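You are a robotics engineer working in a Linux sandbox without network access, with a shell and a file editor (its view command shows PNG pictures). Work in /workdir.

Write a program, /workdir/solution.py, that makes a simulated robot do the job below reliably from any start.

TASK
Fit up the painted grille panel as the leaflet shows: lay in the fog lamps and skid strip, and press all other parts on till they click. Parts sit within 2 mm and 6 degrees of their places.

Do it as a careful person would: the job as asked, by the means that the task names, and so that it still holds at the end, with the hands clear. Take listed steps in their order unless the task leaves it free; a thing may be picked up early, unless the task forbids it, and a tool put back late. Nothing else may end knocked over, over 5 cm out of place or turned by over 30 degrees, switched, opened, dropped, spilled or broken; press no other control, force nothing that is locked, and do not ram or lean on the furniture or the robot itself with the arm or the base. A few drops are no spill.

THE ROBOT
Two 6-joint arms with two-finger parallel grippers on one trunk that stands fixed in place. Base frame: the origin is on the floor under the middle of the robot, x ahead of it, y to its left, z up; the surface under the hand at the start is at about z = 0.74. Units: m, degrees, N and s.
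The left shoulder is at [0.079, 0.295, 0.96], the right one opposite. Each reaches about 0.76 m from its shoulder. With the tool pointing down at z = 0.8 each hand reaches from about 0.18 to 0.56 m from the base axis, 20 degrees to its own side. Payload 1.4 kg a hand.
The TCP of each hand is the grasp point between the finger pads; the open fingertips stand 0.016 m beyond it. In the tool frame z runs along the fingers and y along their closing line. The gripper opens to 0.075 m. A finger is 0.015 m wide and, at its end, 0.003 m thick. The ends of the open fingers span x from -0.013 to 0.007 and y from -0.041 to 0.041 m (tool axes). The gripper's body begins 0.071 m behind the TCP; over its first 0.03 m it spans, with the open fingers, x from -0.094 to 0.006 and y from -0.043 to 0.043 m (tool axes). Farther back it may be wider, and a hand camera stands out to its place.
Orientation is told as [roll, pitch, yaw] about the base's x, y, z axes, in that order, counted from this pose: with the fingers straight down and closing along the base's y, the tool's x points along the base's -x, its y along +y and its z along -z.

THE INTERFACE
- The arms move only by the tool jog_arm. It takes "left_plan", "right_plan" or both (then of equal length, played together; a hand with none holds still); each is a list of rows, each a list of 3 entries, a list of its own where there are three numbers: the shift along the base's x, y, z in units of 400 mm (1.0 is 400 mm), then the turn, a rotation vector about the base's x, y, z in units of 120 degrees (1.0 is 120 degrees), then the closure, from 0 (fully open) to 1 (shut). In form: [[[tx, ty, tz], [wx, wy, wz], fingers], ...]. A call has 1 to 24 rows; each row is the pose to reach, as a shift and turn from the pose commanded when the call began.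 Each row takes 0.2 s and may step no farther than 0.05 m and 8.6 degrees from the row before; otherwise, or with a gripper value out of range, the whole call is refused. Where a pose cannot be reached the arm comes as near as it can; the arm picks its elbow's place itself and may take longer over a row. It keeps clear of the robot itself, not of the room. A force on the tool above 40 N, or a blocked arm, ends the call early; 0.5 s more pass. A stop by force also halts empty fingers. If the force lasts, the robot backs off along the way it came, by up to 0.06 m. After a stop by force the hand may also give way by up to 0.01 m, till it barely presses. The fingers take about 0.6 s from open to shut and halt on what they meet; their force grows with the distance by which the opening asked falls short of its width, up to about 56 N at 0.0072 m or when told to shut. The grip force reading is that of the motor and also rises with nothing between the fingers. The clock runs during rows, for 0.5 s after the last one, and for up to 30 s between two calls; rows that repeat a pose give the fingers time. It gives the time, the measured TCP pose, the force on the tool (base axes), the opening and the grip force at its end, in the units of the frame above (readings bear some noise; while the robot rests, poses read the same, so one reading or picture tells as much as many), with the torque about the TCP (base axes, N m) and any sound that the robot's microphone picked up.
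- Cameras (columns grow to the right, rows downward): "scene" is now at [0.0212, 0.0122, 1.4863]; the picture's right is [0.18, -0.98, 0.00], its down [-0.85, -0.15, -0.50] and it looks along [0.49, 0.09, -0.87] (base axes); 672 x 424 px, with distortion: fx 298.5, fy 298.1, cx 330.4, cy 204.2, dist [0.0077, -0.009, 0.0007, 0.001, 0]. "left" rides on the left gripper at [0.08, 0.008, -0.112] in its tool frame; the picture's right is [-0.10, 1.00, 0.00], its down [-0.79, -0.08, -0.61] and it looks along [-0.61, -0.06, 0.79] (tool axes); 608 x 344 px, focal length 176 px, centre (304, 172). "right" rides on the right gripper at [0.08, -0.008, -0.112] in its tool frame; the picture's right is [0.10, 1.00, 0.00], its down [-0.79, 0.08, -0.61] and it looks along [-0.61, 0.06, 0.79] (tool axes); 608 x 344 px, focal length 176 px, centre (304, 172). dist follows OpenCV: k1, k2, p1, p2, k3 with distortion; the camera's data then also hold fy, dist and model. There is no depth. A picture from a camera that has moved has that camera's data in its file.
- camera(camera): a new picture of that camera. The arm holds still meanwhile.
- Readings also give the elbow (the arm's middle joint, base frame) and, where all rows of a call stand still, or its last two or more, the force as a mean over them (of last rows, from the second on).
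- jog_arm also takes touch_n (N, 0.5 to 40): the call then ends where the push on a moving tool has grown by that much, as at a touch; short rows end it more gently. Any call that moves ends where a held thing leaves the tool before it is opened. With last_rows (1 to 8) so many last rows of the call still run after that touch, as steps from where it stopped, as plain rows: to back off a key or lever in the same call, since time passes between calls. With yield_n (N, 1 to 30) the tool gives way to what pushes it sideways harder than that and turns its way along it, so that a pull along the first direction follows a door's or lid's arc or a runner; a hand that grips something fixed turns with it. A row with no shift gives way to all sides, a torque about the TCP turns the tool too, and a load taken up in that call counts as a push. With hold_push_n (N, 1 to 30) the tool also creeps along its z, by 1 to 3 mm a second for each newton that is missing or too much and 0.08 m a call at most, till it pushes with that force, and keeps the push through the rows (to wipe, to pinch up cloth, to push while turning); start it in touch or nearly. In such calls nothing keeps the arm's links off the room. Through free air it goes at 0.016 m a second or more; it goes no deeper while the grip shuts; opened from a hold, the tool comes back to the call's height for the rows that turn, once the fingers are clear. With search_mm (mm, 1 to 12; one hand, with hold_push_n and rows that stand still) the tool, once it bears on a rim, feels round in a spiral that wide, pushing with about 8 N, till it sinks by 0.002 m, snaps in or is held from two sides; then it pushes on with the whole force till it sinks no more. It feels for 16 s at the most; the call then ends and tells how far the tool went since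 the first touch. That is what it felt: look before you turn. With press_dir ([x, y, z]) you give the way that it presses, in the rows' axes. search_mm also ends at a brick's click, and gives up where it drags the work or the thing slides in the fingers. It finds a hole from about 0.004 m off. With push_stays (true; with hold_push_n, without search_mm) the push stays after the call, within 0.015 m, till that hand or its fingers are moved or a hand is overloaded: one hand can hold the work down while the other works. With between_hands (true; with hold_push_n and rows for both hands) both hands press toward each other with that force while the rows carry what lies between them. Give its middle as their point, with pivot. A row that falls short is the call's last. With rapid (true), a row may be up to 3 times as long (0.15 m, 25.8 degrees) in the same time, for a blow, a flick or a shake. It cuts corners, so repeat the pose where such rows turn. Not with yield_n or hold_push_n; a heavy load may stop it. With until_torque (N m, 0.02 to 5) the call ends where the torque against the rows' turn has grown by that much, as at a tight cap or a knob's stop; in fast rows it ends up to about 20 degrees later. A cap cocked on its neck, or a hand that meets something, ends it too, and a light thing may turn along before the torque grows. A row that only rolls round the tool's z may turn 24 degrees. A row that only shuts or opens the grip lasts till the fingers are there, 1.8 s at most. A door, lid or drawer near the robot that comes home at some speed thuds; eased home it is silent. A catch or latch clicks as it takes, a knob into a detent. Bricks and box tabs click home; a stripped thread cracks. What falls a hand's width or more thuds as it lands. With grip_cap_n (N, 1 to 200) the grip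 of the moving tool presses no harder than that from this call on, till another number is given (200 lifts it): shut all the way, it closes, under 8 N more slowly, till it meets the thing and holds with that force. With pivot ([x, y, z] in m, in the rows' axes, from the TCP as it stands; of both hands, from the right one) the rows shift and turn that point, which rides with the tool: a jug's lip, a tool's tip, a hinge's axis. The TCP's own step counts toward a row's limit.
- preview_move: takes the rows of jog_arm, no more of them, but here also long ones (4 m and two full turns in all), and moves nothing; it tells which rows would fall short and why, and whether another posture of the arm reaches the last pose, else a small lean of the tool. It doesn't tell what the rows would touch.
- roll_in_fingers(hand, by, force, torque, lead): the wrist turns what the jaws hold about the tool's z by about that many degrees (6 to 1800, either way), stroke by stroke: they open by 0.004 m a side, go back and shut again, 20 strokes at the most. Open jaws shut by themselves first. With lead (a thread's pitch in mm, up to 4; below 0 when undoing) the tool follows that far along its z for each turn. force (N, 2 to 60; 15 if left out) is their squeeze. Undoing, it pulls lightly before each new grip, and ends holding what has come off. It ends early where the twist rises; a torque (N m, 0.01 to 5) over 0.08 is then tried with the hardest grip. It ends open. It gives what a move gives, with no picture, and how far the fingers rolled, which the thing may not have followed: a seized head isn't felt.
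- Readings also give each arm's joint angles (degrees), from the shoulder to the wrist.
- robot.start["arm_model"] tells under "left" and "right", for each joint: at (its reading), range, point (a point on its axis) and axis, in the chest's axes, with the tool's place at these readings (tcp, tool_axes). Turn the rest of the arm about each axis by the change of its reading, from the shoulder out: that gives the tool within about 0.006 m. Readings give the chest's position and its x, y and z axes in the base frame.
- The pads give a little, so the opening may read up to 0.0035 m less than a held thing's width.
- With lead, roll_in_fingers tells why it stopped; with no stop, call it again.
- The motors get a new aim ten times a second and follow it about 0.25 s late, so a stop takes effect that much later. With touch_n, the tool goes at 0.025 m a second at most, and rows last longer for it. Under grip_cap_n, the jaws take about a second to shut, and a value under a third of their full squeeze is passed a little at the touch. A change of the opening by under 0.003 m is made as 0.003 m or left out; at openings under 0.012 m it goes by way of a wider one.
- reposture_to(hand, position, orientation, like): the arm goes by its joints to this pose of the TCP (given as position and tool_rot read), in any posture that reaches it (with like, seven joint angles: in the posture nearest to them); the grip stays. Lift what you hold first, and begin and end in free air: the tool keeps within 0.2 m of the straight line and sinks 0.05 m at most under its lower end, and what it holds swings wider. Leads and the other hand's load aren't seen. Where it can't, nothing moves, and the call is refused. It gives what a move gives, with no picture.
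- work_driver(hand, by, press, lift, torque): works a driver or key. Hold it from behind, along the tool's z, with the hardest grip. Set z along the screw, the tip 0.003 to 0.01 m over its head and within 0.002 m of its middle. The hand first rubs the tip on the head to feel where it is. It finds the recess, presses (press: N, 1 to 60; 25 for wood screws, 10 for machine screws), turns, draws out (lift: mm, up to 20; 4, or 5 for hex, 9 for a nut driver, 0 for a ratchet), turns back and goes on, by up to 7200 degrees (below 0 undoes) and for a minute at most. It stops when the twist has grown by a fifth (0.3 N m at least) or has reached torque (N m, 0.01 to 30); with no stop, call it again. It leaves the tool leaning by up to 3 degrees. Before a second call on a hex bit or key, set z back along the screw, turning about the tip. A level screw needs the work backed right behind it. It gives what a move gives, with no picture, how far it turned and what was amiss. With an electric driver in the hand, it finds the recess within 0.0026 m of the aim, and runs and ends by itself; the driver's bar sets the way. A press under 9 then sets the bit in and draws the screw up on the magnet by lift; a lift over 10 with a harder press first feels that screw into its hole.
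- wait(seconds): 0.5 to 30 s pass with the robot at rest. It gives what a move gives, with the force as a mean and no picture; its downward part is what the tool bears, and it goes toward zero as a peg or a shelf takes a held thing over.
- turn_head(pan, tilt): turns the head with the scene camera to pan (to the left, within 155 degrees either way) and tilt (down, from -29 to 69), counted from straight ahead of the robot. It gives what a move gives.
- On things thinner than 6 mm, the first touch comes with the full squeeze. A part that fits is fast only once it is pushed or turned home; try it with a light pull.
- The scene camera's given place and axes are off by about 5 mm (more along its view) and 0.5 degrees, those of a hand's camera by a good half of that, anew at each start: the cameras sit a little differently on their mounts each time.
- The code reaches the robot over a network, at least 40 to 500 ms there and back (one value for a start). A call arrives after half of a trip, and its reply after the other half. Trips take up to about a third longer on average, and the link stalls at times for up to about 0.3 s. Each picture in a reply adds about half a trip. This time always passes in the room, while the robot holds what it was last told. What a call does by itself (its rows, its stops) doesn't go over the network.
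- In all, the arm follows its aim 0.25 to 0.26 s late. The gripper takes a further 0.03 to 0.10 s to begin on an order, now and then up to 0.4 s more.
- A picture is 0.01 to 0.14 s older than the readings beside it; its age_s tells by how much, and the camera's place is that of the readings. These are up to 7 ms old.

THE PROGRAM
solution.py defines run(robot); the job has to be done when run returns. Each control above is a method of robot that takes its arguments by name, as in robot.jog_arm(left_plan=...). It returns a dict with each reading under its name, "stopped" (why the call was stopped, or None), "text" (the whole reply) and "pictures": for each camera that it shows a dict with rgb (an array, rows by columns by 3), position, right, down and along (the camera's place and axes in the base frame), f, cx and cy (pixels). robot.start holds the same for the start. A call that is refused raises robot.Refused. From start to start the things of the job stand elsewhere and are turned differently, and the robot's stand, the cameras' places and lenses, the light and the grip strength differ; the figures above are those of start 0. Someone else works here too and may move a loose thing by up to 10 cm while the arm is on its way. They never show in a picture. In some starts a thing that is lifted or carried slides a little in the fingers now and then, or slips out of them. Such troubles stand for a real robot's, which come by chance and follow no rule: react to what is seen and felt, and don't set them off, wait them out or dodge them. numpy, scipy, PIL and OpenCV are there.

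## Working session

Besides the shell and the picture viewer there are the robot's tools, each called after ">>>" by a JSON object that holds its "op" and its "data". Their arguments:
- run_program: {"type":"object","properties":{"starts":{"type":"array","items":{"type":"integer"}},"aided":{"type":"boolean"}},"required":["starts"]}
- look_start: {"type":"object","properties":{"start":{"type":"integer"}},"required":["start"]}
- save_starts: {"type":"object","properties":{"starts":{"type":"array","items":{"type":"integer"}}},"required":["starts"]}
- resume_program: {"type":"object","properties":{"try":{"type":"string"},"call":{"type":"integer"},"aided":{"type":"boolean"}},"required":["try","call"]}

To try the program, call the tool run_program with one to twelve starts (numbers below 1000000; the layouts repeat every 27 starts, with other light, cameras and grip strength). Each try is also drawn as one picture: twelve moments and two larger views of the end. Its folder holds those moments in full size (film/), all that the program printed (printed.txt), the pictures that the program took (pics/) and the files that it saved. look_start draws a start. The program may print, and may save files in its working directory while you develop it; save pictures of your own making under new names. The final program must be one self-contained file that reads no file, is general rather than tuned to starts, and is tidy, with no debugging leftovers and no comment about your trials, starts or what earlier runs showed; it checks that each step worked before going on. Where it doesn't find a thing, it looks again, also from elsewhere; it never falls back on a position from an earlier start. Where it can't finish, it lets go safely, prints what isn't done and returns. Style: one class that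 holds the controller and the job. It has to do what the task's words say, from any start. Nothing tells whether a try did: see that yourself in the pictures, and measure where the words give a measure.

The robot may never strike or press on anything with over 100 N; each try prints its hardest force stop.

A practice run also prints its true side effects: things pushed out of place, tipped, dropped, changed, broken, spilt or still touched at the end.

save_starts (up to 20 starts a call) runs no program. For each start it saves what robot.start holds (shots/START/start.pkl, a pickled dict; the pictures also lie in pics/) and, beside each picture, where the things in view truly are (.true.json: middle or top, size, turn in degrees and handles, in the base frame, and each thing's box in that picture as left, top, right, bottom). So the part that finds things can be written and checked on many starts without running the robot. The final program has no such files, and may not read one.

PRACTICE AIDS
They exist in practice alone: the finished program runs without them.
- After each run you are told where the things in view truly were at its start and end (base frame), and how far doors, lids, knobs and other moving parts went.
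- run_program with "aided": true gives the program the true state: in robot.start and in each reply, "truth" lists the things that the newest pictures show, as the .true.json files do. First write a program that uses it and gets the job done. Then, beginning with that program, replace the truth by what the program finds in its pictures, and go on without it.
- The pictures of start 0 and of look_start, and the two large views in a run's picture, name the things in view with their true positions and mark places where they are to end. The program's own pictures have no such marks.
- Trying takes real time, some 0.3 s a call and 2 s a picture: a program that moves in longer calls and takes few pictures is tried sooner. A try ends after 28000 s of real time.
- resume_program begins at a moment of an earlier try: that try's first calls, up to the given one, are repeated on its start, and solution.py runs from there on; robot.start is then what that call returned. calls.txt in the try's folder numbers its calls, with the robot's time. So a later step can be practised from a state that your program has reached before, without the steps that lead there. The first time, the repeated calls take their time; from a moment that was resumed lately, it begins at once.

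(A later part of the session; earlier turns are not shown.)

```bash
cd /workdir && cat dev/fp.py; echo ----; cat dev/hooks.py; echo ----; cat dev/full.py; echo ----; cat dev/mkresume.py; echo ---; sed -n 1,5p runs/044_start3018/calls.txt | cut -c1-400; ls runs/044_start3018/pics | head
```

```text
import sys,cv2,numpy as np,os,glob
# usage: fp.py run n,n,...   (pictures of a final build)
ims=[]; C=int(os.environ.get('C',2)); Z=float(os.environ.get('Z',1)); r=sys.argv[1]
for n in map(int,sys.argv[2].split(',')):
    f=glob.glob('/workdir/runs/%s/pics/%03d_*.png'%(r,n))[0]; im=cv2.imread(f)
    if os.environ.get('B'): x0,y0,x1,y1=map(int,os.environ['B'].split(',')); im=im[y0:y1,x0:x1]
    im=cv2.resize(im,None,fx=Z,fy=Z,interpolation=cv2.INTER_CUBIC if Z>1 else cv2.INTER_AREA); cv2.putText(im,os.path.basename(f),(3,14),0,.5,(0,255,255),1,cv2.LINE_AA); ims.append(im)
h,w=max(i.shape[0] for i in ims),max(i.shape[1] for i in ims)
ims=[cv2.copyMakeBorder(i,0,h-i.shape[0],0,w-i.shape[1],0) for i in ims]; ims+=[0*ims[0]]*(-len(ims)%C)
os.system('rm -f /workdir/v/a.png'); cv2.imwrite('/workdir/v/a.png',np.vstack([np.hstack(ims[i:i+C]) for i in range(0,len(ims),C)]))
----


# ---- dev hooks ----
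import pickle as _pk, time as _time, re as _re, traceback as _tb
np.set_printoptions(precision=1,suppress=True,linewidth=220)
_LOG=open('log.txt','w'); _REC=[]; _S=SimpleNamespace(n=0,clock=0,pic=None,fits=[],truth={},calls=0,t0=_time.time())
U=np.array([MM,MM,MM,DEG,DEG,DEG]); KINDS={k.name:k for k in LEAFLET}
def log(*a): print('%4d %6.1f'%(_S.calls,_S.clock),*a,file=_LOG,flush=True)
def rpy(T): return Rotation.from_matrix((T@FINGERS_DOWN)[:3,:3]).as_euler('xyz',degrees=True).round().astype(int)
def _things(r):
    t=r.get('truth') or []
    return t['things'] if isinstance(t,dict) else t
class Tap:
    def __init__(s,r):
        s.r=r; s.start=r.start; _S.truth=_things(r.start)
        if len(r.start['pictures'])<3: s.start=dict(r.wait(seconds=1),pictures={c:r.camera(camera=c)['pictures'][c] for c in ('left','right')})
    def __getattr__(s,name):
        f=getattr(s.r,name)
        if name=='Refused': return f
        def g(**kw):
            if _time.time()-_S.t0>CAP: raise TimeoutError('cap')
            r=f(**kw); _S.calls+=1; _S.clock=r.get('clock',_S.clock); _S.last=r
            if name=='camera':
                _S.n+=1; _S.truth=_things(r); d=r['pictures'][kw['camera']]
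                cv2.imwrite('i%03d.jpg'%_S.n,np.asarray(d['rgb'])[...,::-1],[cv2.IMWRITE_JPEG_QUALITY,97,cv2.IMWRITE_JPEG_SAMPLING_FACTOR,cv2.IMWRITE_JPEG_SAMPLING_FACTOR_444])
                _REC.append(dict(what='pic',n=_S.n,cam=kw['camera'],data={k:v for k,v in d.items() if k!='rgb'},truth=_S.truth,call=_S.calls))
            else:
                extra=[l for l in r['text'].split('\n') if l.strip() and 'joints allow' not in l and not _re.match(r'(left_|right_|chest|head|clock|truth|stops so far)',l)]
                opts={k:v for k,v in kw.items() if 'plan' not in k and k!='press_dir'}; h='left' if 'left_plan' in kw else 'right'
                if extra or r.get('stopped'): log('   ',name,opts,'F',r.get(h+'_wrist_force'),'w',r.get(h+'_gripper_width'),r.get('stopped') or '',' | '.join(extra)[:400])
            return r
        return g
_trace=trace
def _name(shape):
    return next((k.name for k in LEAFLET+[BLOCK] if k.shape is shape),'panel' if shape is PANEL else 'palm' if shape is PALM else 'f1' if shape is FINGERS[1] else 'f-1' if shape is FINGERS[-1] else '?')
def trace(picture,belief,place,bodies,others):
    f=_trace(picture,belief,place,bodies,others)
    _REC.append(dict(what='fit',n=_S.n,name=_name(bodies[0][0]),T0=place(belief.mean),T=place(f.mean),bodies=[(_name(s),p) for s,p in bodies],others=[(_name(s),p) for s,p in others],share=f.share,length=f.length,surprise=f.surprise))
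    log('      #%d fit %s share %.2f len %d surprise %.1f'%(_S.n,_REC[-1]['name'],f.share,f.length,f.surprise))
    return f
def dump(): _pk.dump(_REC,open('rec.pkl','wb'))
def truth_parts(T):
    return [SimpleNamespace(kind=KINDS[t['name']],tilt=KINDS[t['name']].tilts[0],fitted=False,pose=lying(KINDS[t['name']],*t['centre'][:2],t['yaw']*DEG,KINDS[t['name']].tilts[0])) for t in T if t['name'] in KINDS]
def true_part(j,kind,c):
    L=[t for t in _S.truth if t['name']==kind.name]
    return min(L,key=lambda t:norm(t['centre']-c)) if L else None
def true_of(j,part,pose):
    c=apply(pose,part.kind.shape.centre); t=true_part(j,part.kind,c)
    if t is None or norm(t['centre']-c)>.15: return ''
    return 'true-ref %s yaw %d tilt %d'%((t['centre']-c)*1e3,t['yaw'],t['tilt'])
SHORT={k.name:n for k,n in zip(LEAFLET,['s4','s3','s2','s1','fog','ring','run','sens','tow','cam','radar','strip','rivet'])}
def brief(parts): return ' '.join('%s%s(%.2f,%.2f)%s%.1f'%(SHORT[p.kind.name],'/%d'%round(p.tilt/DEG) if p.tilt!=p.kind.tilts[0] else '',*middle(p)[:2],'w' if p.whole else 'p',p.worth) for p in parts)
def ang(T): return 'L%.0f/%.0f'%(np.arccos(min(-T[2,2],1))/DEG,np.arcsin(T[2,1])/DEG)
def wrap(j,name,before=None,after=None):
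    f=getattr(j,name)
    def g(*a,**k):
        if before: before(*a,**k)
        r=f(*a,**k)
        if after: after(r,*a,**k)
        return r
    setattr(j,name,g)
_print=print
def print(*a,**k):
    if 'file' in k: _print(*a,**k)
    else: log('PRINT',*a)
def instrument(j):
    S=_S; S.plan=None
    def state(): return dict(panel=j.panel,parts=[(p.kind.name,p.pose,f,p.tilt) for f,L in ((True,j.fitted),(False,j.loose)) for p in L])
    def sv(r):
        cnt={SHORT[k.name]:len(of_kind(j.loose+j.fitted,k))-len(k.seats) for k in LEAFLET}
        log('SURVEY #%d'%S.n,{k:v for k,v in cnt.items() if v},'extra',len(j.sightings)-len(j.loose),'block',len(j.blocks)); log('  parts',brief(j.loose))
        log('  truth',' '.join('%s(%.3f,%.3f,%.3f)t%d'%(SHORT.get(t['name']),*t['centre'],t['tilt']) for t in S.truth))
    wrap(j,'survey',after=sv)
    def nt(v,pic,hiding=()):
        log('  notice #%d'%S.n,brief([p for p in j.loose if p.eye is v.eye]),'| extra',brief([m[0] for m in others_than(j.sightings,j.loose) if m[0].eye is v.eye]))
        _REC.append(dict(what='notice',n=S.n,pose=pic.pose,hiding=[(_name(s),p) for s,p in hiding],**state()))
    wrap(j,'notice',after=nt)
    def pl(p,*a,**k):
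        S.plan=p; log('PLAN',SHORT[p.part.kind.name],p.arm.name,'cost %.0f'%p.cost,'at',p.part.pose[:2,3]*1e3,rpy(p.part.pose@p.approach),'->',rpy(p.end@p.grip),'w%.0f'%(p.width/MM),'seat' if p.seat is not None else 'STOP %s'%(p.end[:2,3]*1e3),'#%d'%S.n,true_of(j,p.part,p.part.pose))
    wrap(j,'single_out',after=pl)
    wrap(j,'sight',after=lambda r,arm,p:arm.held or log('  sight #%d'%S.n,to_vector(shift(*-PAD)@inverse(j.tool(arm))@p.pose@S.plan.approach@shift(*PAD))/U,true_of(j,p,p.pose)))
    wrap(j,'pick',after=lambda r,p:log(' picked #%d gap %.1f'%(S.n,p.arm.gap/MM),'grip',to_vector(shift(*-PAD)@j.in_hand(p.arm)@p.grip@shift(*PAD))/U,true_of(j,p.part,p.arm.taken_from)))
    wrap(j,'check_grip',after=lambda r,arm,*a:log('  #%d at'%S.n,to_vector(inverse(S.plan.end)@j.part_pose(arm))/U,'Fz %.0f'%arm.force[2],true_of(j,arm.held,S.plan.end)))
    _steer=j.steer
    def stw(arm,w,sp):
        q0=arm.joints.copy(); c0=backward(inverse(SHOULDER[arm.name])@arm.command); r=_steer(arm,w,sp)
        _REC.append(dict(what='steer',arm=arm.name,call=S.calls,n=S.n,q0=q0,c0=c0,w=np.float32(w),c=backward(inverse(SHOULDER[arm.name])@arm.command),q=arm.joints.copy(),F=arm.force,held=bool(arm.held),by=[f.name for f in _tb.extract_stack()[-5:-1]])); return r
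    j.steer=stw
    _jog=j.jog; S.F=[]
    def jg(arm,*a): _jog(arm,*a); S.F.append(round(float(norm(arm.force))))
    j.jog=jg
    wrap(j,'press',before=lambda arm:S.F.clear(),after=lambda r,arm:log('  press',SHORT[j.fitted[-1].kind.name],arm.name,ang(j.tool(arm)),S.F,'NOCLICK' if j.click_due() else 'ok'))
    wrap(j,'insert',after=lambda r,p:(log(' inserted',SHORT[p.part.kind.name]),dump()))
    wrap(j,'touch_down',after=lambda r,arm,t:setattr(S,'tz',(lowest(j.tool(arm),fingertips(arm.gap))-TABLE_Z)/MM))
    wrap(j,'feel_table',after=lambda r,arm,t:log('  felt %.1f'%S.tz,r))
    wrap(j,'take_back',after=lambda r,p:log('TAKEBACK gap %.1f'%(p.arm.gap/MM)))
    wrap(j,'is_home',after=lambda r,p,l:p.part.kind is SKID_STRIP and log('STRIPHOME',r,to_vector(inverse(p.seat)@j.in_hand(p.arm))/U,true_of(j,p.part,p.seat)))
    wrap(j,'look_for',before=lambda k:log('LOOKROUND',k.name))
def run(robot):
    j=GrilleFitter(Tap(robot)); instrument(j)
    try: body(j)
    except TimeoutError: log('CAP')
    except Exception: log(_tb.format_exc()); _print(_tb.format_exc()[-500:])
    log('END fitted %d clicks %d fails %d real %.0f cpu %.0f'%(len(j.fitted),j.clicks,len(j.failures),_time.time()-_S.t0,_time.process_time())); dump()
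----
CAP=4000
def body(j): j.run(); j.take_picture('scene')
----
# usage: mkresume.py RUN picno  -> dev/res.py : goes on with the job from the state at that notice
exec(open('/workdir/dev/state.py').read())
run,n=sys.argv[1],int(sys.argv[2]); s=state(run,n); N=[r for r in s.R if r['what']=='notice'][0]
he=inverse(recpic(run,s.R,N['n']).pose)@N['pose']
open('/workdir/dev/res.py','w').write(f'''CAP=2500
def body(j):
    j.panel=np.array({s.panel.tolist()}); j.head_error=np.array({he.tolist()})
    j.fitted=[SimpleNamespace(kind=KINDS[k],pose=np.array(p),tilt=0) for k,p in {[(p.kind.name,p.pose.tolist()) for p in s.parts if p.fitted]}]
    j.clicks=sum(p.kind.clicks for p in j.fitted)
    for arm in j.arms:
        arm.opening=arm.gap
        if arm.reading[2,3]<.9: j.rise(arm,.05)
    j.room=make_room(j.fixed_bodies(),j.ground,j.table,[])
    j.persist(j.survey)
    for arm in j.arms: j.persist(j.calibrate,arm)
    for kind in [k for k in LEAFLET for _ in k.seats][len(j.fitted):][:{sys.argv[3] if len(sys.argv)>3 else 20}]: j.fit(kind)
    for arm in j.arms: j.park(arm)
    j.take_picture('scene')
''')
---
1 5.5 s jog_arm
2 8.1 s jog_arm
3 13.3 s jog_arm
4 14.6 s turn_head
5 14.8 s camera
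000_left.json
000_left.png
000_right.json
000_right.png
000_scene.json
000_scene.png
007_scene.json
007_scene.png
011_left.json
011_left.png
```

View /workdir/runs/044_start3018/film.png

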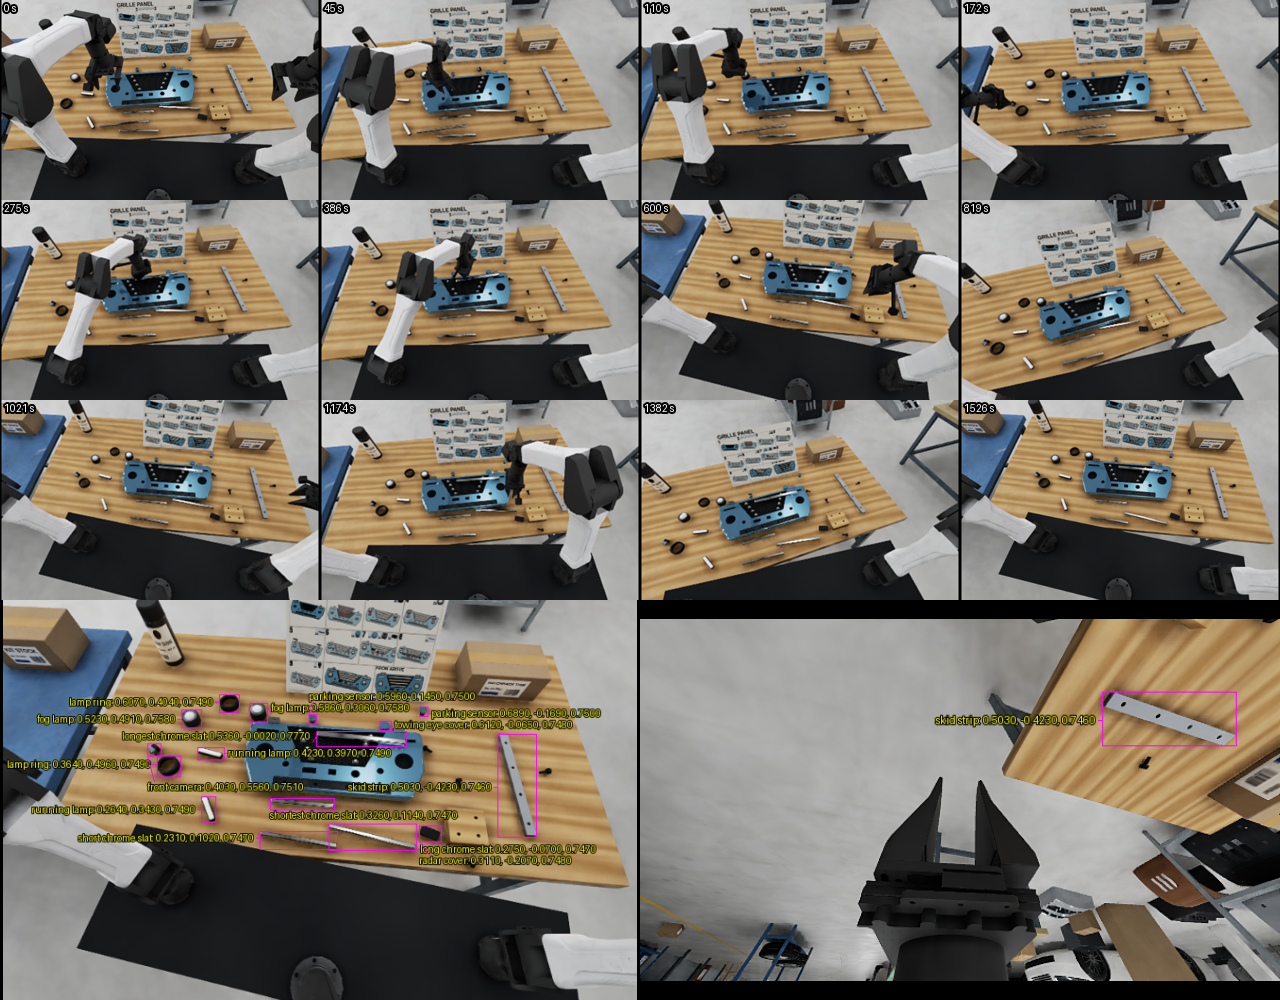

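```bash
cd /workdir && ls runs/044_start3018/pics/*.png | xargs -n1 basename | sed 's/.png//' | tr '\n' ' ' | cut -c1-1500; echo; awk '{printf "%s:%s:%s ", $1,$2,substr($4,1,1)}' runs/044_start3018/calls.txt | cut -c1-4500; cat runs/044_start3018/pics/011_left.json
```

```text
000_left 000_right 000_scene 007_scene 011_left 013_left 016_left 019_left 021_left 024_left 031_right 033_right 036_right 039_right 041_right 044_right 051_left 054_left 057_left 061_left 073_left 081_left 085_left 088_left 094_left 099_left 101_left 106_left 108_left 113_left 115_left 120_left 122_left 126_left 129_left 133_left 135_left 140_left 142_left 147_left 149_left 153_left 155_left 160_left 162_left 167_left 169_left 173_left 175_left 180_left 182_left 187_left 189_left 194_left 207_left 227_left 240_left 254_scene 257_left 261_left 264_left 269_left 271_left 275_right 279_right 282_right 284_right 290_right 296_scene 299_left 301_left 305_left 309_left 313_left 315_left 320_right 322_right 326_right 330_left 336_scene 339_left 342_left 346_left 348_left 350_left 352_left 356_right 361_right 364_right 366_right 372_scene 375_left 378_left 381_left 384_left 386_left 388_left 392_right 395_right 398_right 402_left 408_scene 411_left 414_left 417_left 420_left 426_right 428_right 432_left 437_right 441_right 444_right 451_right 460_left 465_scene 468_left 471_left 474_left 479_right 483_right 488_left 490_left 492_left 497_right 499_right 506_scene 509_left 511_left 514_left 519_right 521_right 525_right 527_right 530_right 535_left 538_left 

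1:5.5:j 2:8.1:j 3:13.3:j 4:14.6:t 5:14.8:c 6:30.3:j 7:32.0:j 8:32.3:c 9:34.4:j 10:34.7:c 11:39.4:j 12:39.6:c 13:45.0:j 14:45.2:c 15:49.4:j 16:49.6:c 17:54.9:j 18:55.2:c 19:61.0:j 20:64.0:j 21:69.6:j 22:71.3:j 23:71.6:c 24:73.9:j 25:74.2:c 26:79.5:j 27:79.8:c 28:85.1:j 29:85.3:c 30:89.5:j 31:89.7:c 32:94.9:j 33:95.2:c 34:101.0:j 35:104.4:j 36:110.0:j 37:113.2:j 38:113.4:c 39:122.5:j 40:122.8:c 41:131.3:j 42:131.5:c 43:136.4:j 44:141.8:j 45:142.0:c 46:144.0:j 47:145.8:j 48:147.3:j 49:148.7:j 50:150.7:j 51:152.2:j 52:157.8:j 53:163.4:j 54:164.4:j 55:164.6:c 56:167.1:j 57:168.4:j 58:170.4:j 59:172.3:j 60:178.2:j 61:179.6:j 62:179.9:c 63:185.8:j 64:191.2:j 65:191.4:c 66:193.2:j 67:195.6:j 68:195.8:c 69:197.5:j 70:198.8:j 71:200.2:j 72:202.1:j 73:202.4:c 74:204.2:j 75:209.8:j 76:211.2:j 77:211.4:c 78:213.2:j 79:213.5:c 80:215.7:j 81:221.2:j 82:222.6:j 83:222.9:c 84:224.5:j 85:224.8:c 86:227.8:j 87:233.3:j 88:234.7:j 89:235.0:c 90:236.6:j 91:236.8:c 92:239.6:j 93:245.2:j 94:246.6:j 95:246.8:c 96:248.4:j 97:248.7:c 98:251.4:j 99:256.9:j 100:258.3:j 101:258.6:c 102:260.1:j 103:260.4:c 104:263.1:j 105:268.7:j 106:270.1:j 107:270.4:c 108:271.9:j 109:272.2:c 110:274.9:j 111:280.6:j 112:281.9:j 113:282.2:c 114:283.7:j 115:284.0:c 116:287.0:j 117:292.6:j 118:293.9:j 119:294.2:c 120:295.8:j 121:296.0:c 122:299.0:j 123:304.6:j 124:305.9:j 125:306.2:c 126:307.8:j 127:308.0:c 128:310.8:j 129:316.4:j 130:317.7:j 131:318.0:c 132:319.5:j 133:319.8:c 134:322.9:j 135:328.5:j 136:329.9:j 137:330.1:c 138:331.7:j 139:332.0:c 140:334.5:j 141:340.1:j 142:341.5:j 143:341.7:c 144:343.2:j 145:343.5:c 146:346.4:j 147:352.0:j 148:353.4:j 149:353.6:c 150:355.2:j 151:355.5:c 152:358.6:j 153:364.2:j 154:365.5:j 155:365.7:c 156:367.3:j 157:367.6:c 158:369.5:j 159:371.5:j 160:373.6:j 161:378.4:j 162:378.7:c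 163:380.2:j 164:382.2:j 165:384.1:j 166:385.9:j 167:387.4:j 168:389.0:j 169:390.6:j 170:393.2:j 171:394.9:j 172:396.9:j 173:401.6:j 174:401.9:c 175:403.7:j 176:405.0:j 177:406.4:j 178:407.8:j 179:409.1:j 180:410.7:j 181:412.0:j 182:413.4:j 183:414.9:j 184:416.5:j 185:418.0:j 186:419.6:j 187:421.1:j 188:423.0:j 189:425.0:j 190:426.9:j 191:429.7:j 192:430.0:c 193:431.6:j 194:433.2:j 195:434.6:j 196:435.9:j 197:437.3:j 198:438.9:j 199:440.4:j 200:442.0:j 201:443.6:j 202:445.5:j 203:447.5:j 204:450.5:j 205:450.8:c 206:452.3:j 207:453.7:j 208:455.0:j 209:456.4:j 210:458.0:j 211:459.3:j 212:461.3:j 213:463.2:j 214:465.2:j 215:470.8:j 216:473.6:j 217:475.0:t 218:475.2:c 219:489.9:j 220:494.1:j 221:494.3:c 222:503.9:j 223:505.2:j 224:505.5:c 225:514.7:j 226:518.1:j 227:518.4:c 228:528.2:j 229:533.7:j 230:536.7:j 231:536.9:c 232:545.5:j 233:545.8:c 234:554.0:j 235:555.6:j 236:560.2:j 237:560.5:c 238:568.0:j 239:569.9:j 240:570.2:c 241:579.7:j 242:584.0:j 243:584.3:c 244:591.9:j 245:592.1:c 246:600.0:j 247:605.5:j 248:611.2:j 249:613.0:j 250:613.3:c 251:615.4:j 252:617.4:j 253:623.0:j 254:624.5:j 255:625.9:t 256:626.2:c 257:641.4:j 258:643.5:j 259:643.8:c 260:652.0:j 261:652.3:c 262:661.8:j 263:666.6:j 264:666.9:c 265:673.9:j 266:679.6:j 267:684.9:j 268:685.2:c 269:695.6:j 270:700.1:j 271:700.4:c 272:707.9:j 273:708.1:c 274:716.8:j 275:718.1:j 276:723.7:j 277:726.7:j 278:726.9:c 279:735.0:j 280:735.2:c 281:742.8:j 282:744.9:j 283:745.2:c 284:751.1:j 285:756.7:j 286:758.5:j 287:758.8:c 288:764.0:j 289:765.9:j 290:771.5:j 291:773.3:j 292:774.6:t 293:774.9:c 294:790.0:j 295:793.0:j 296:793.3:c 297:803.7:j 298:805.8:j 299:806.0:c 300:815.4:j 301:818.6:j 302:818.8:c 303:826.7:j 304:826.9:c 305:837.2:j 306:837.4:c 307:844.1:j 308:844.4:c 309:854.5:j 310:855.7:j 311:859.9:j 312:860.1:c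 313:867.6:j 314:873.2:j 315:874.9:j 316:875.2:c 317:883.6:j 318:886.8:j 319:887.0:c 320:894.0:j 321:894.2:c 322:898.6:j 323:900.6:j 324:906.1:j 325:909.9:j 326:911.4:t 327:911.7:c 328:926.5:j 329:931.1:j 330:931.4:c 331:940.9:j 332:943.9:j 333:944.1:c 334:953.5:j 335:955.7:j 336:955.9:c 337:965.4:j 338:965.7:c 339:975.5:j 340:975.8:c 341:983.6:j 342:983.9:c 343:992.0:j 344:995.0:j 345:1000.4:j 346:1000.6:c 347:1007.7:j 348:1012.6:j 349:1012.9:c 350:1020.9:j 351:1021.2:c 352:1027.9:j 353:1033.4:j 354:1035.0:j 355:1035.3:c 356:1039.1:j 357:1041.1:j 358:1046.8:j 359:1048.4:j 360:1049.8:t 361:1050.0:c 362:1065.0:j 363:1066.2:j 364:1066.4:c 365:1076.5:j 366:1077.4:j 367:1077.7:c 368:1087.0:j 369:1090.8:j 370:1091.1:c 371:1098.4:j 372:1102.7:j 373:1103.0:c 374:1111.2:j 375:1113.5:j 376:1119.1:j 377:1121.9:j 378:1122.1:c 379:1130.9:j 380:1131.2:c 381:1137.6:j 382:1143.2:j 383:1147.0:j 384:1147
{"position": [0.34, 0.4249, 0.9866], "right": [0.0918, 0.9956, -0.0174], "down": [0.8801, -0.073, 0.4692], "along": [0.4658, -0.0584, -0.883], "f": 176.3, "cx": 304.0, "cy": 172.0, "age_s": 0.055}
```

```bash
cd /workdir && C=3 Z=0.75 python3 dev/fp.py 044_start3018 085,094,101,106,120,149,182,187,189,194,207,227 2>&1 | tail -1
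```

```text
(no output)
```

View /workdir/v/a.png

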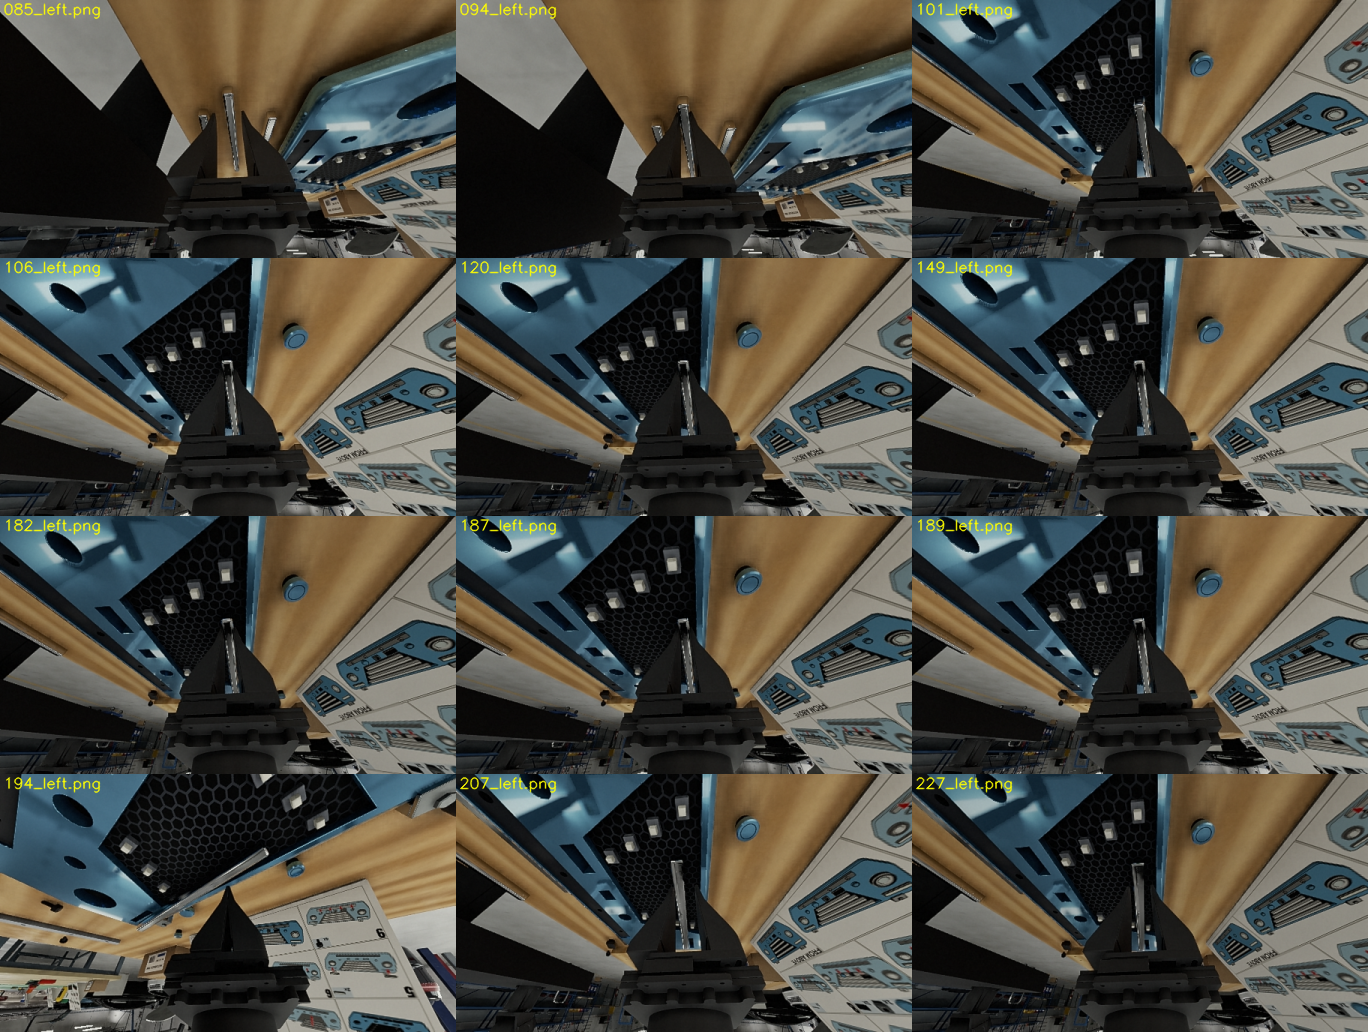

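```bash
cd /workdir && C=2 Z=1 python3 dev/fp.py 044_start3018 007,073,081,085,088,094 2>&1 | tail -1; cat dev/lib.py | head -60
```

```text
"""dev: load the src pieces into one namespace, with a tap on trace()"""
import glob,pickle,json,time,sys,os
_src=''.join(open(f).read() for f in sorted(glob.glob('/workdir/src/[a-y]_*.py')))
_src=_src.replace("    fit.share = fit.length /","    fit.dbg=(edges,targets,weight,misfit(state),project(picture, apply(place(state), edges.points)))\n    fit.share = fit.length /")
open('/tmp/_all.py','w').write(_src)
exec(compile(_src,'/tmp/_all.py','exec'))
np.set_printoptions(precision=2,suppress=True,linewidth=200)
def save(n,im): cv2.imwrite('/workdir/v/'+n+'.png',np.clip(im,0,255).astype(np.uint8)[...,::-1] if im.ndim==3 else im)
def toolread(r,h):
    T=shift(*r[h+'_position']); T[:3,:3]=Rotation.from_euler('xyz',r[h+'_tool_rot'],degrees=True).as_matrix(); return T@FINGERS_DOWN
def oldlog(st):
    D=f'/workdir/runs/006_start{st}'; L=pickle.load(open(D+'/log.pkl','rb'))
    for i,(t,r) in enumerate(L):
        if t.startswith('cam'): yield t,(lambda r=r:read_picture(list(pickle.load(open(D+'/'+r['pictures'],'rb')).values())[0])),L[i-1][1]
def start(st): return pickle.load(open(f'/workdir/shots/{st}/start.pkl','rb'))
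def truth(st): return json.load(open(f'/workdir/shots/{st}/pics/000_scene.true.json'))['things']
def draw(pic,fits,box=None,z=2,size=None):
    if box is None: box=(0,0,pic.rgb.shape[1],pic.rgb.shape[0])
    x0,y0,x1,y1=[int(v) for v in box]
    if size: z=size/(x1-x0)
    M=np.array([[z,0,(0.5-x0)*z-.5],[0,z,(0.5-y0)*z-.5]])
    im=cv2.warpAffine(pic.rgb,M,(int(round((x1-x0)*z)),int(round((y1-y0)*z))),flags=cv2.INTER_CUBIC).clip(0,255).astype(np.uint8)
    for f in fits:
        if not hasattr(f,'dbg'): continue
        e,t,w,r,px=f.dbg
        for p,ww,rr,w0 in zip(px,w,r,e.weight):
            q=M@[*p,1]; cv2.circle(im,(int(q[0]*16),int(q[1]*16)),12,(0,255,0) if abs(rr)<1 and ww>.3*w0 else (255,0,0),-1,cv2.LINE_AA,4)
    return im
def grid(ims,n):
    ims=list(ims)+[np.zeros_like(ims[0])]*(-len(ims)%n)
    return np.vstack([np.hstack(ims[i:i+n]) for i in range(0,len(ims),n)])
KINDS={k.name:k for k in LEAFLET}
def truth_parts(T):
    out=[]
    for t in T:
        k=KINDS.get(t['name'])
        if k: out.append(SimpleNamespace(kind=k,tilt=k.tilts[0],pose=lying(k,*t['centre'][:2],t['yaw']*DEG,k.tilts[0]),seat=None))
    return out
def rpy(T): return Rotation.from_matrix((T@FINGERS_DOWN)[:3,:3]).as_euler('xyz',degrees=True).round().astype(int)
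SHAPES={k.name:k.shape for k in LEAFLET+[BLOCK]}; SHAPES.update({'panel':PANEL,'palm':PALM,'f1':FINGERS[1],'f-1':FINGERS[-1]})
class Rec:
    def __init__(s,name):
        s.d='/workdir/runs/'+name; s.R=pickle.load(open(s.d+'/rec.pkl','rb')); s.pics={r['n']:r for r in s.R if r['what']=='pic'}; s.fits=[r for r in s.R if r['what']=='fit']
    def pic(s,n): return read_picture(dict(s.pics[n]['data'],rgb=cv2.imread(s.d+'/i%03d.jpg'%n)[...,::-1]))
def bod(L): return [(SHAPES[n],p) for n,p in L if n in SHAPES]
def asfit(pic,f,key='T'):
    e=outline(pic,moved(f[key],bod(f['bodies'])),bod(f['others'])); px=project(pic,e.points)
    return SimpleNamespace(dbg=(e,px,e.weight,0*e.weight,px))
def label(im,t): im=np.ascontiguousarray(im); cv2.putText(im,str(t),(3,14),0,.45,(255,255,0),1,cv2.LINE_AA); return im
def crop(pic,f,fits,half=45,size=300,t=''):
    c=project(pic,apply(f['T'],bod(f['bodies'])[0][0].centre)); c=np.clip(c,30,[578,314]); return label(draw(pic,fits,(c[0]-half,c[1]-half,int(c[0]-half)+2*half,int(c[1]-half)+2*half),size=size),t)
def plot(series,w=300,h=200,t='',lim=None):
    im=np.full((h,w,3),255,np.uint8); A=np.vstack([np.column_stack(s) for s in series]); lo,hi=(A.min(0),A.max(0)) if lim is None else np.array(lim,float)
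    for s,c in zip(series,[(200,0,0),(0,0,220),(0,150,0),(200,120,0),(0,0,0),(150,0,150)]*9):
        P=((np.column_stack(s)-lo)/(hi-lo+1e-9)*[w-20,-(h-36)]+[10,h-16]).astype(np.int32); cv2.polylines(im,[P],False,c,1,cv2.LINE_AA)
        for p in P: cv2.circle(im,tuple(int(v) for v in p),2,c,-1)
    cv2.putText(im,'%s y %.2f..%.2f'%(t,lo[1],hi[1]),(3,12),0,.4,(0,0,0),1,cv2.LINE_AA); cv2.putText(im,'x %.2f..%.2f'%(lo[0],hi[0]),(3,h-3),0,.4,(0,0,0),1,cv2.LINE_AA); im[:,-1]=0; im[-1]=0; return im
def picjoints(R,n):
    h=R.pics[n]['cam']; st=int(R.d.split('start')[1])%27; r=start(st)
    mount=inverse(toolread(r,h))@read_picture(r['pictures'][h]).pose
```

View /workdir/v/a.png

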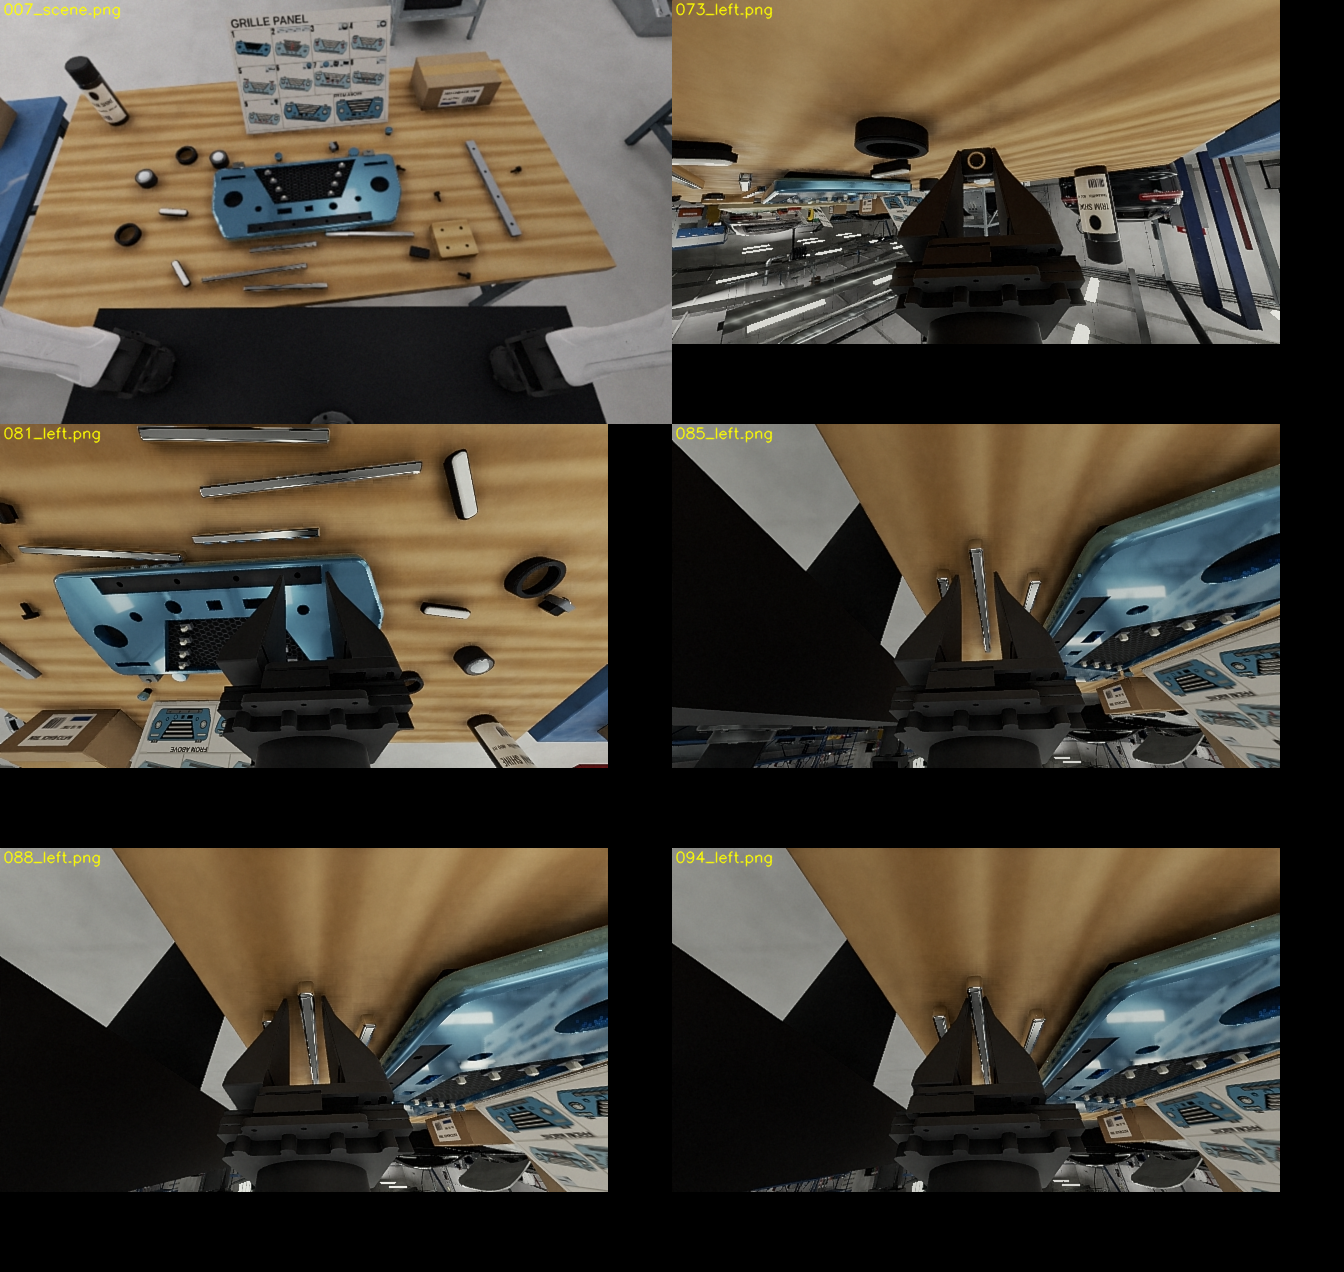

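View /workdir/runs/044_start3021/film.png

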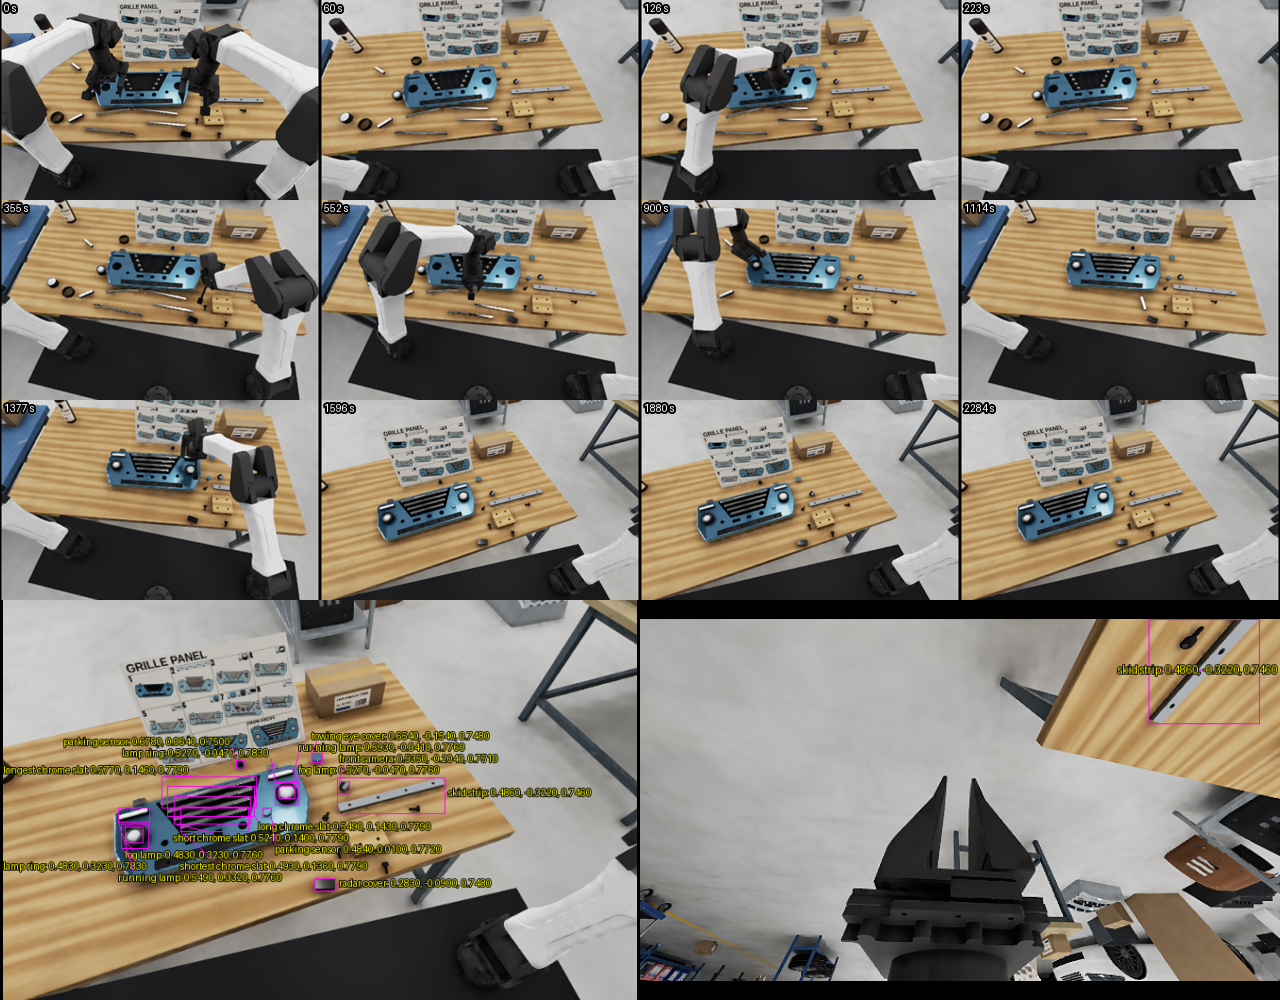

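View /workdir/runs/044_start3013/film.png

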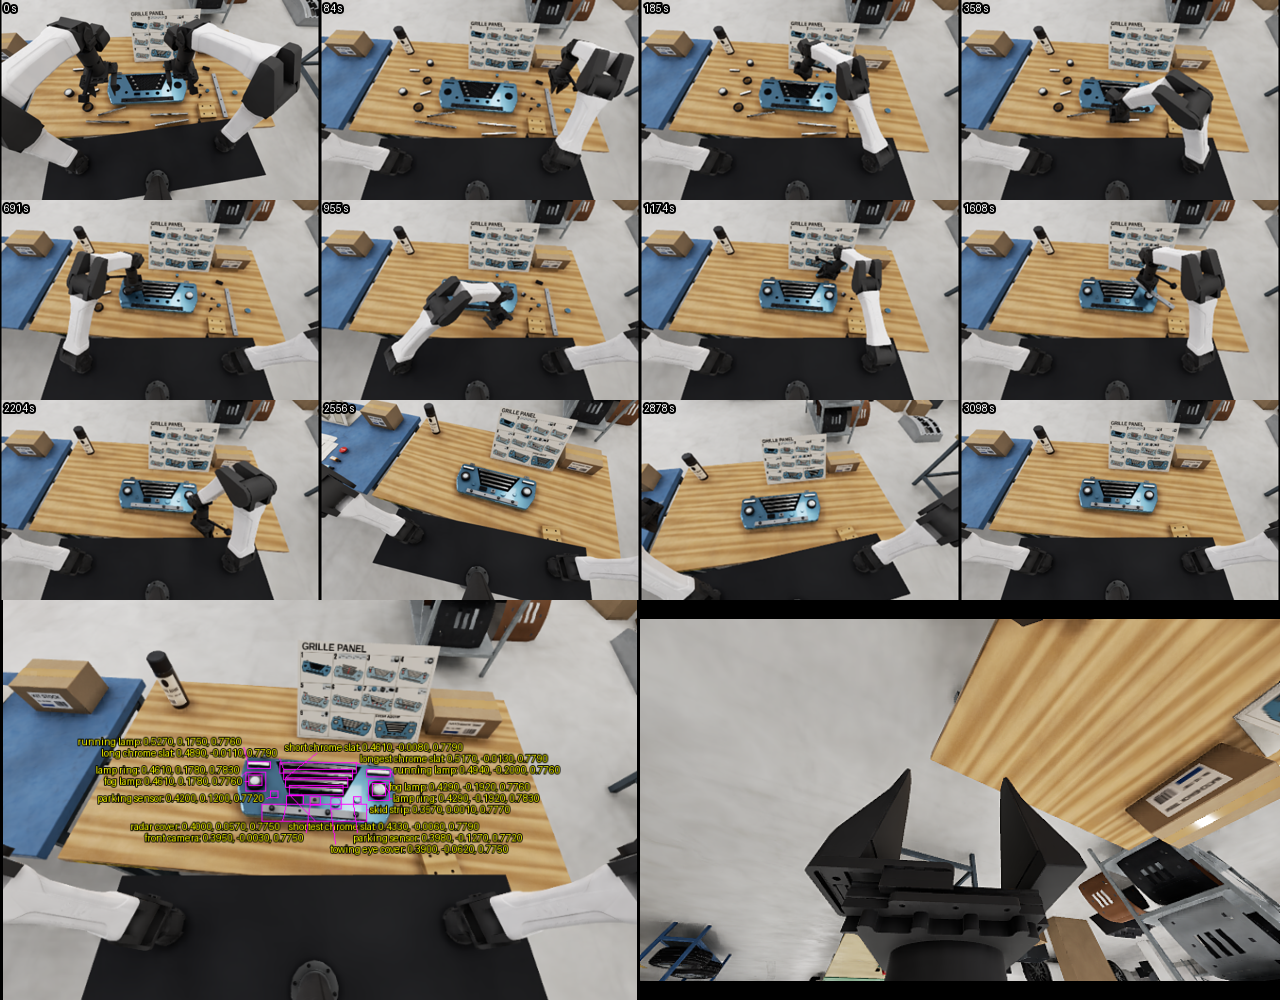

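```bash
cd /workdir && for s in 3021 3013; do ls runs/044_start$s/pics/*.png | xargs -n1 basename | sed 's/.png//; s/_left/l/; s/_right/r/; s/_scene/S/' | sort -n | tr '\n' ' '; echo; done
```

```text
000S 000l 000r 008S 012l 014l 017l 020l 022l 025l 032r 034r 037r 039r 042r 044r 052l 056l 059l 063l 080l 084l 102l 108r 116l 128l 132S 136r 140r 143r 158r 165r 169r 172r 177r 187l 192l 195l 201l 206l 208l 212l 214l 219l 232r 235r 238r 244r 254l 258l 261l 266l 270l 272l 277l 279l 285l 295l 298l 301l 307l 311l 313l 318l 320l 325l 334l 338l 342l 347l 350l 352l 356l 358l 364l 372l 376l 379l 385l 388l 390l 394l 396l 400l 404l 407l 411l 416l 418l 422l 424l 429l 434l 437l 441l 445l 447l 451l 453l 458l 467l 471l 476l 485l 489l 491l 496l 498l 506r 517l 520l 523l 526l 529l 531l 535l 537l 543l 552l 556l 559l 567l 578r 581r 587r 591r 595r 597r 601r 605r 610r 614r 616r 620r 624r 628r 632r 634r 638r 643r 645r 649r 653r 657r 659r 663r 667r 673r 677r 686r 692r 696r 698r 702r 706r 710r 714r 719r 723r 727r 729r 734r 742r 746r 749r 754r 757r 760r 764r 766r 771r 781S 783l 786l 789l 791l 793l 795l 800r 803r 808r 811r 817S 820l 822l 825l 828l 831l 835r 837r 844l 847l 849l 855S 858l 860l 863l 866l 869l 871l 874l 877l 880l 887r 890r 892r 895r 899l 902l 908S 910l 913l 916l 918l 920l 924l 929r 932r 936r 938r 944l 947l 950l 953l 956l 962S 964l 967l 970l 972l 975l 978l 982r 984r 987r 990r 996S 999l 1002l 1005l 1008l 1012r 1015r 1018r 1020r 1024l 1027l 
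000S 000l 000r 008S 012l 014l 018l 021l 023l 027l 034r 036r 040r 043r 045r 049r 052r 056r 059r 063r 067r 071r 076r 078r 083r 085r 091r 101r 105r 108r 114r 117r 119r 124r 126r 133r 143r 146r 150r 160r 167r 170r 173r 181r 184r 186r 191r 193r 199r 211l 214l 218l 222l 225l 227l 232l 234l 240l 250l 253l 257l 264l 268l 270l 275l 277l 282l 287l 290l 299l 304l 306l 310l 312l 317l 322l 325l 330l 334l 336l 341l 343l 348l 356l 360l 363l 368l 372l 374l 379l 381l 389r 401l 404l 407l 413l 418l 420l 424l 426l 431l 441l 445l 454l 460l 471r 475r 478r 482r 487r 489r 493r 495r 499r 501r 506r 515r 518r 521r 524r 528r 530r 535r 537r 542r 551r 555r 558r 565r 569r 571r 575r 577r 585l 597r 600r 603r 609r 614r 616r 621r 623r 628r 636r 639r 642r 648r 658l 662l 665l 669l 673l 675l 679l 681l 687l 699r 702r 705r 712r 716r 719r 723r 725r 731r 742r 746r 749r 753r 758r 760r 764r 766r 768r 770r 773r 775r 778r 781r 786r 791r 793r 798r 800r 805r 813r 817r 820r 825r 829r 831r 835r 837r 843r 852r 856r 862r 873r 890r 893r 926r 930r 946r 961r 980r 983r 991r 997r 1006r 1009r 1025r 1030r 1037r 1040r 1047r 1053r 1062l 1066l 1069l 1072l 1076l 1078l 1082l 1084l 1089l 1100r 1104r 1117r 1130r 1144r 1147S 1150l 1153l 1156r 1158r 1161r 1166l 1168l 1171l 1174l 1177l 1184S 1187l 1190l 1194r 1197r 1200r 1203r 1209l 1212l 1214l 1217l 1220l 1226r 1228r 1230r 1236S 1239l 1242l 1245r 1247r 1249r 1251r 1257l 1259l 1261l 1264l 1267l 1271r 1278l 1284r 1287r 1291r 1295S 1298l 1301l 1305r 1307r 1311r 1315S 1318l 1321l 1325r 1327r 1329r 1332r 
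```

```bash
cd /workdir && C=3 Z=0.75 python3 dev/fp.py 044_start3021 052,056,059,063,080,084,102,108,116,128,136,140 2>&1 | tail -1; cp v/a.png v/b.png;  C=3 Z=0.75 python3 dev/fp.py 044_start3013 852,856,862,873,890,893,926,930,946,961,980,983 2>&1 | tail -1
```

```text
(no output)
```

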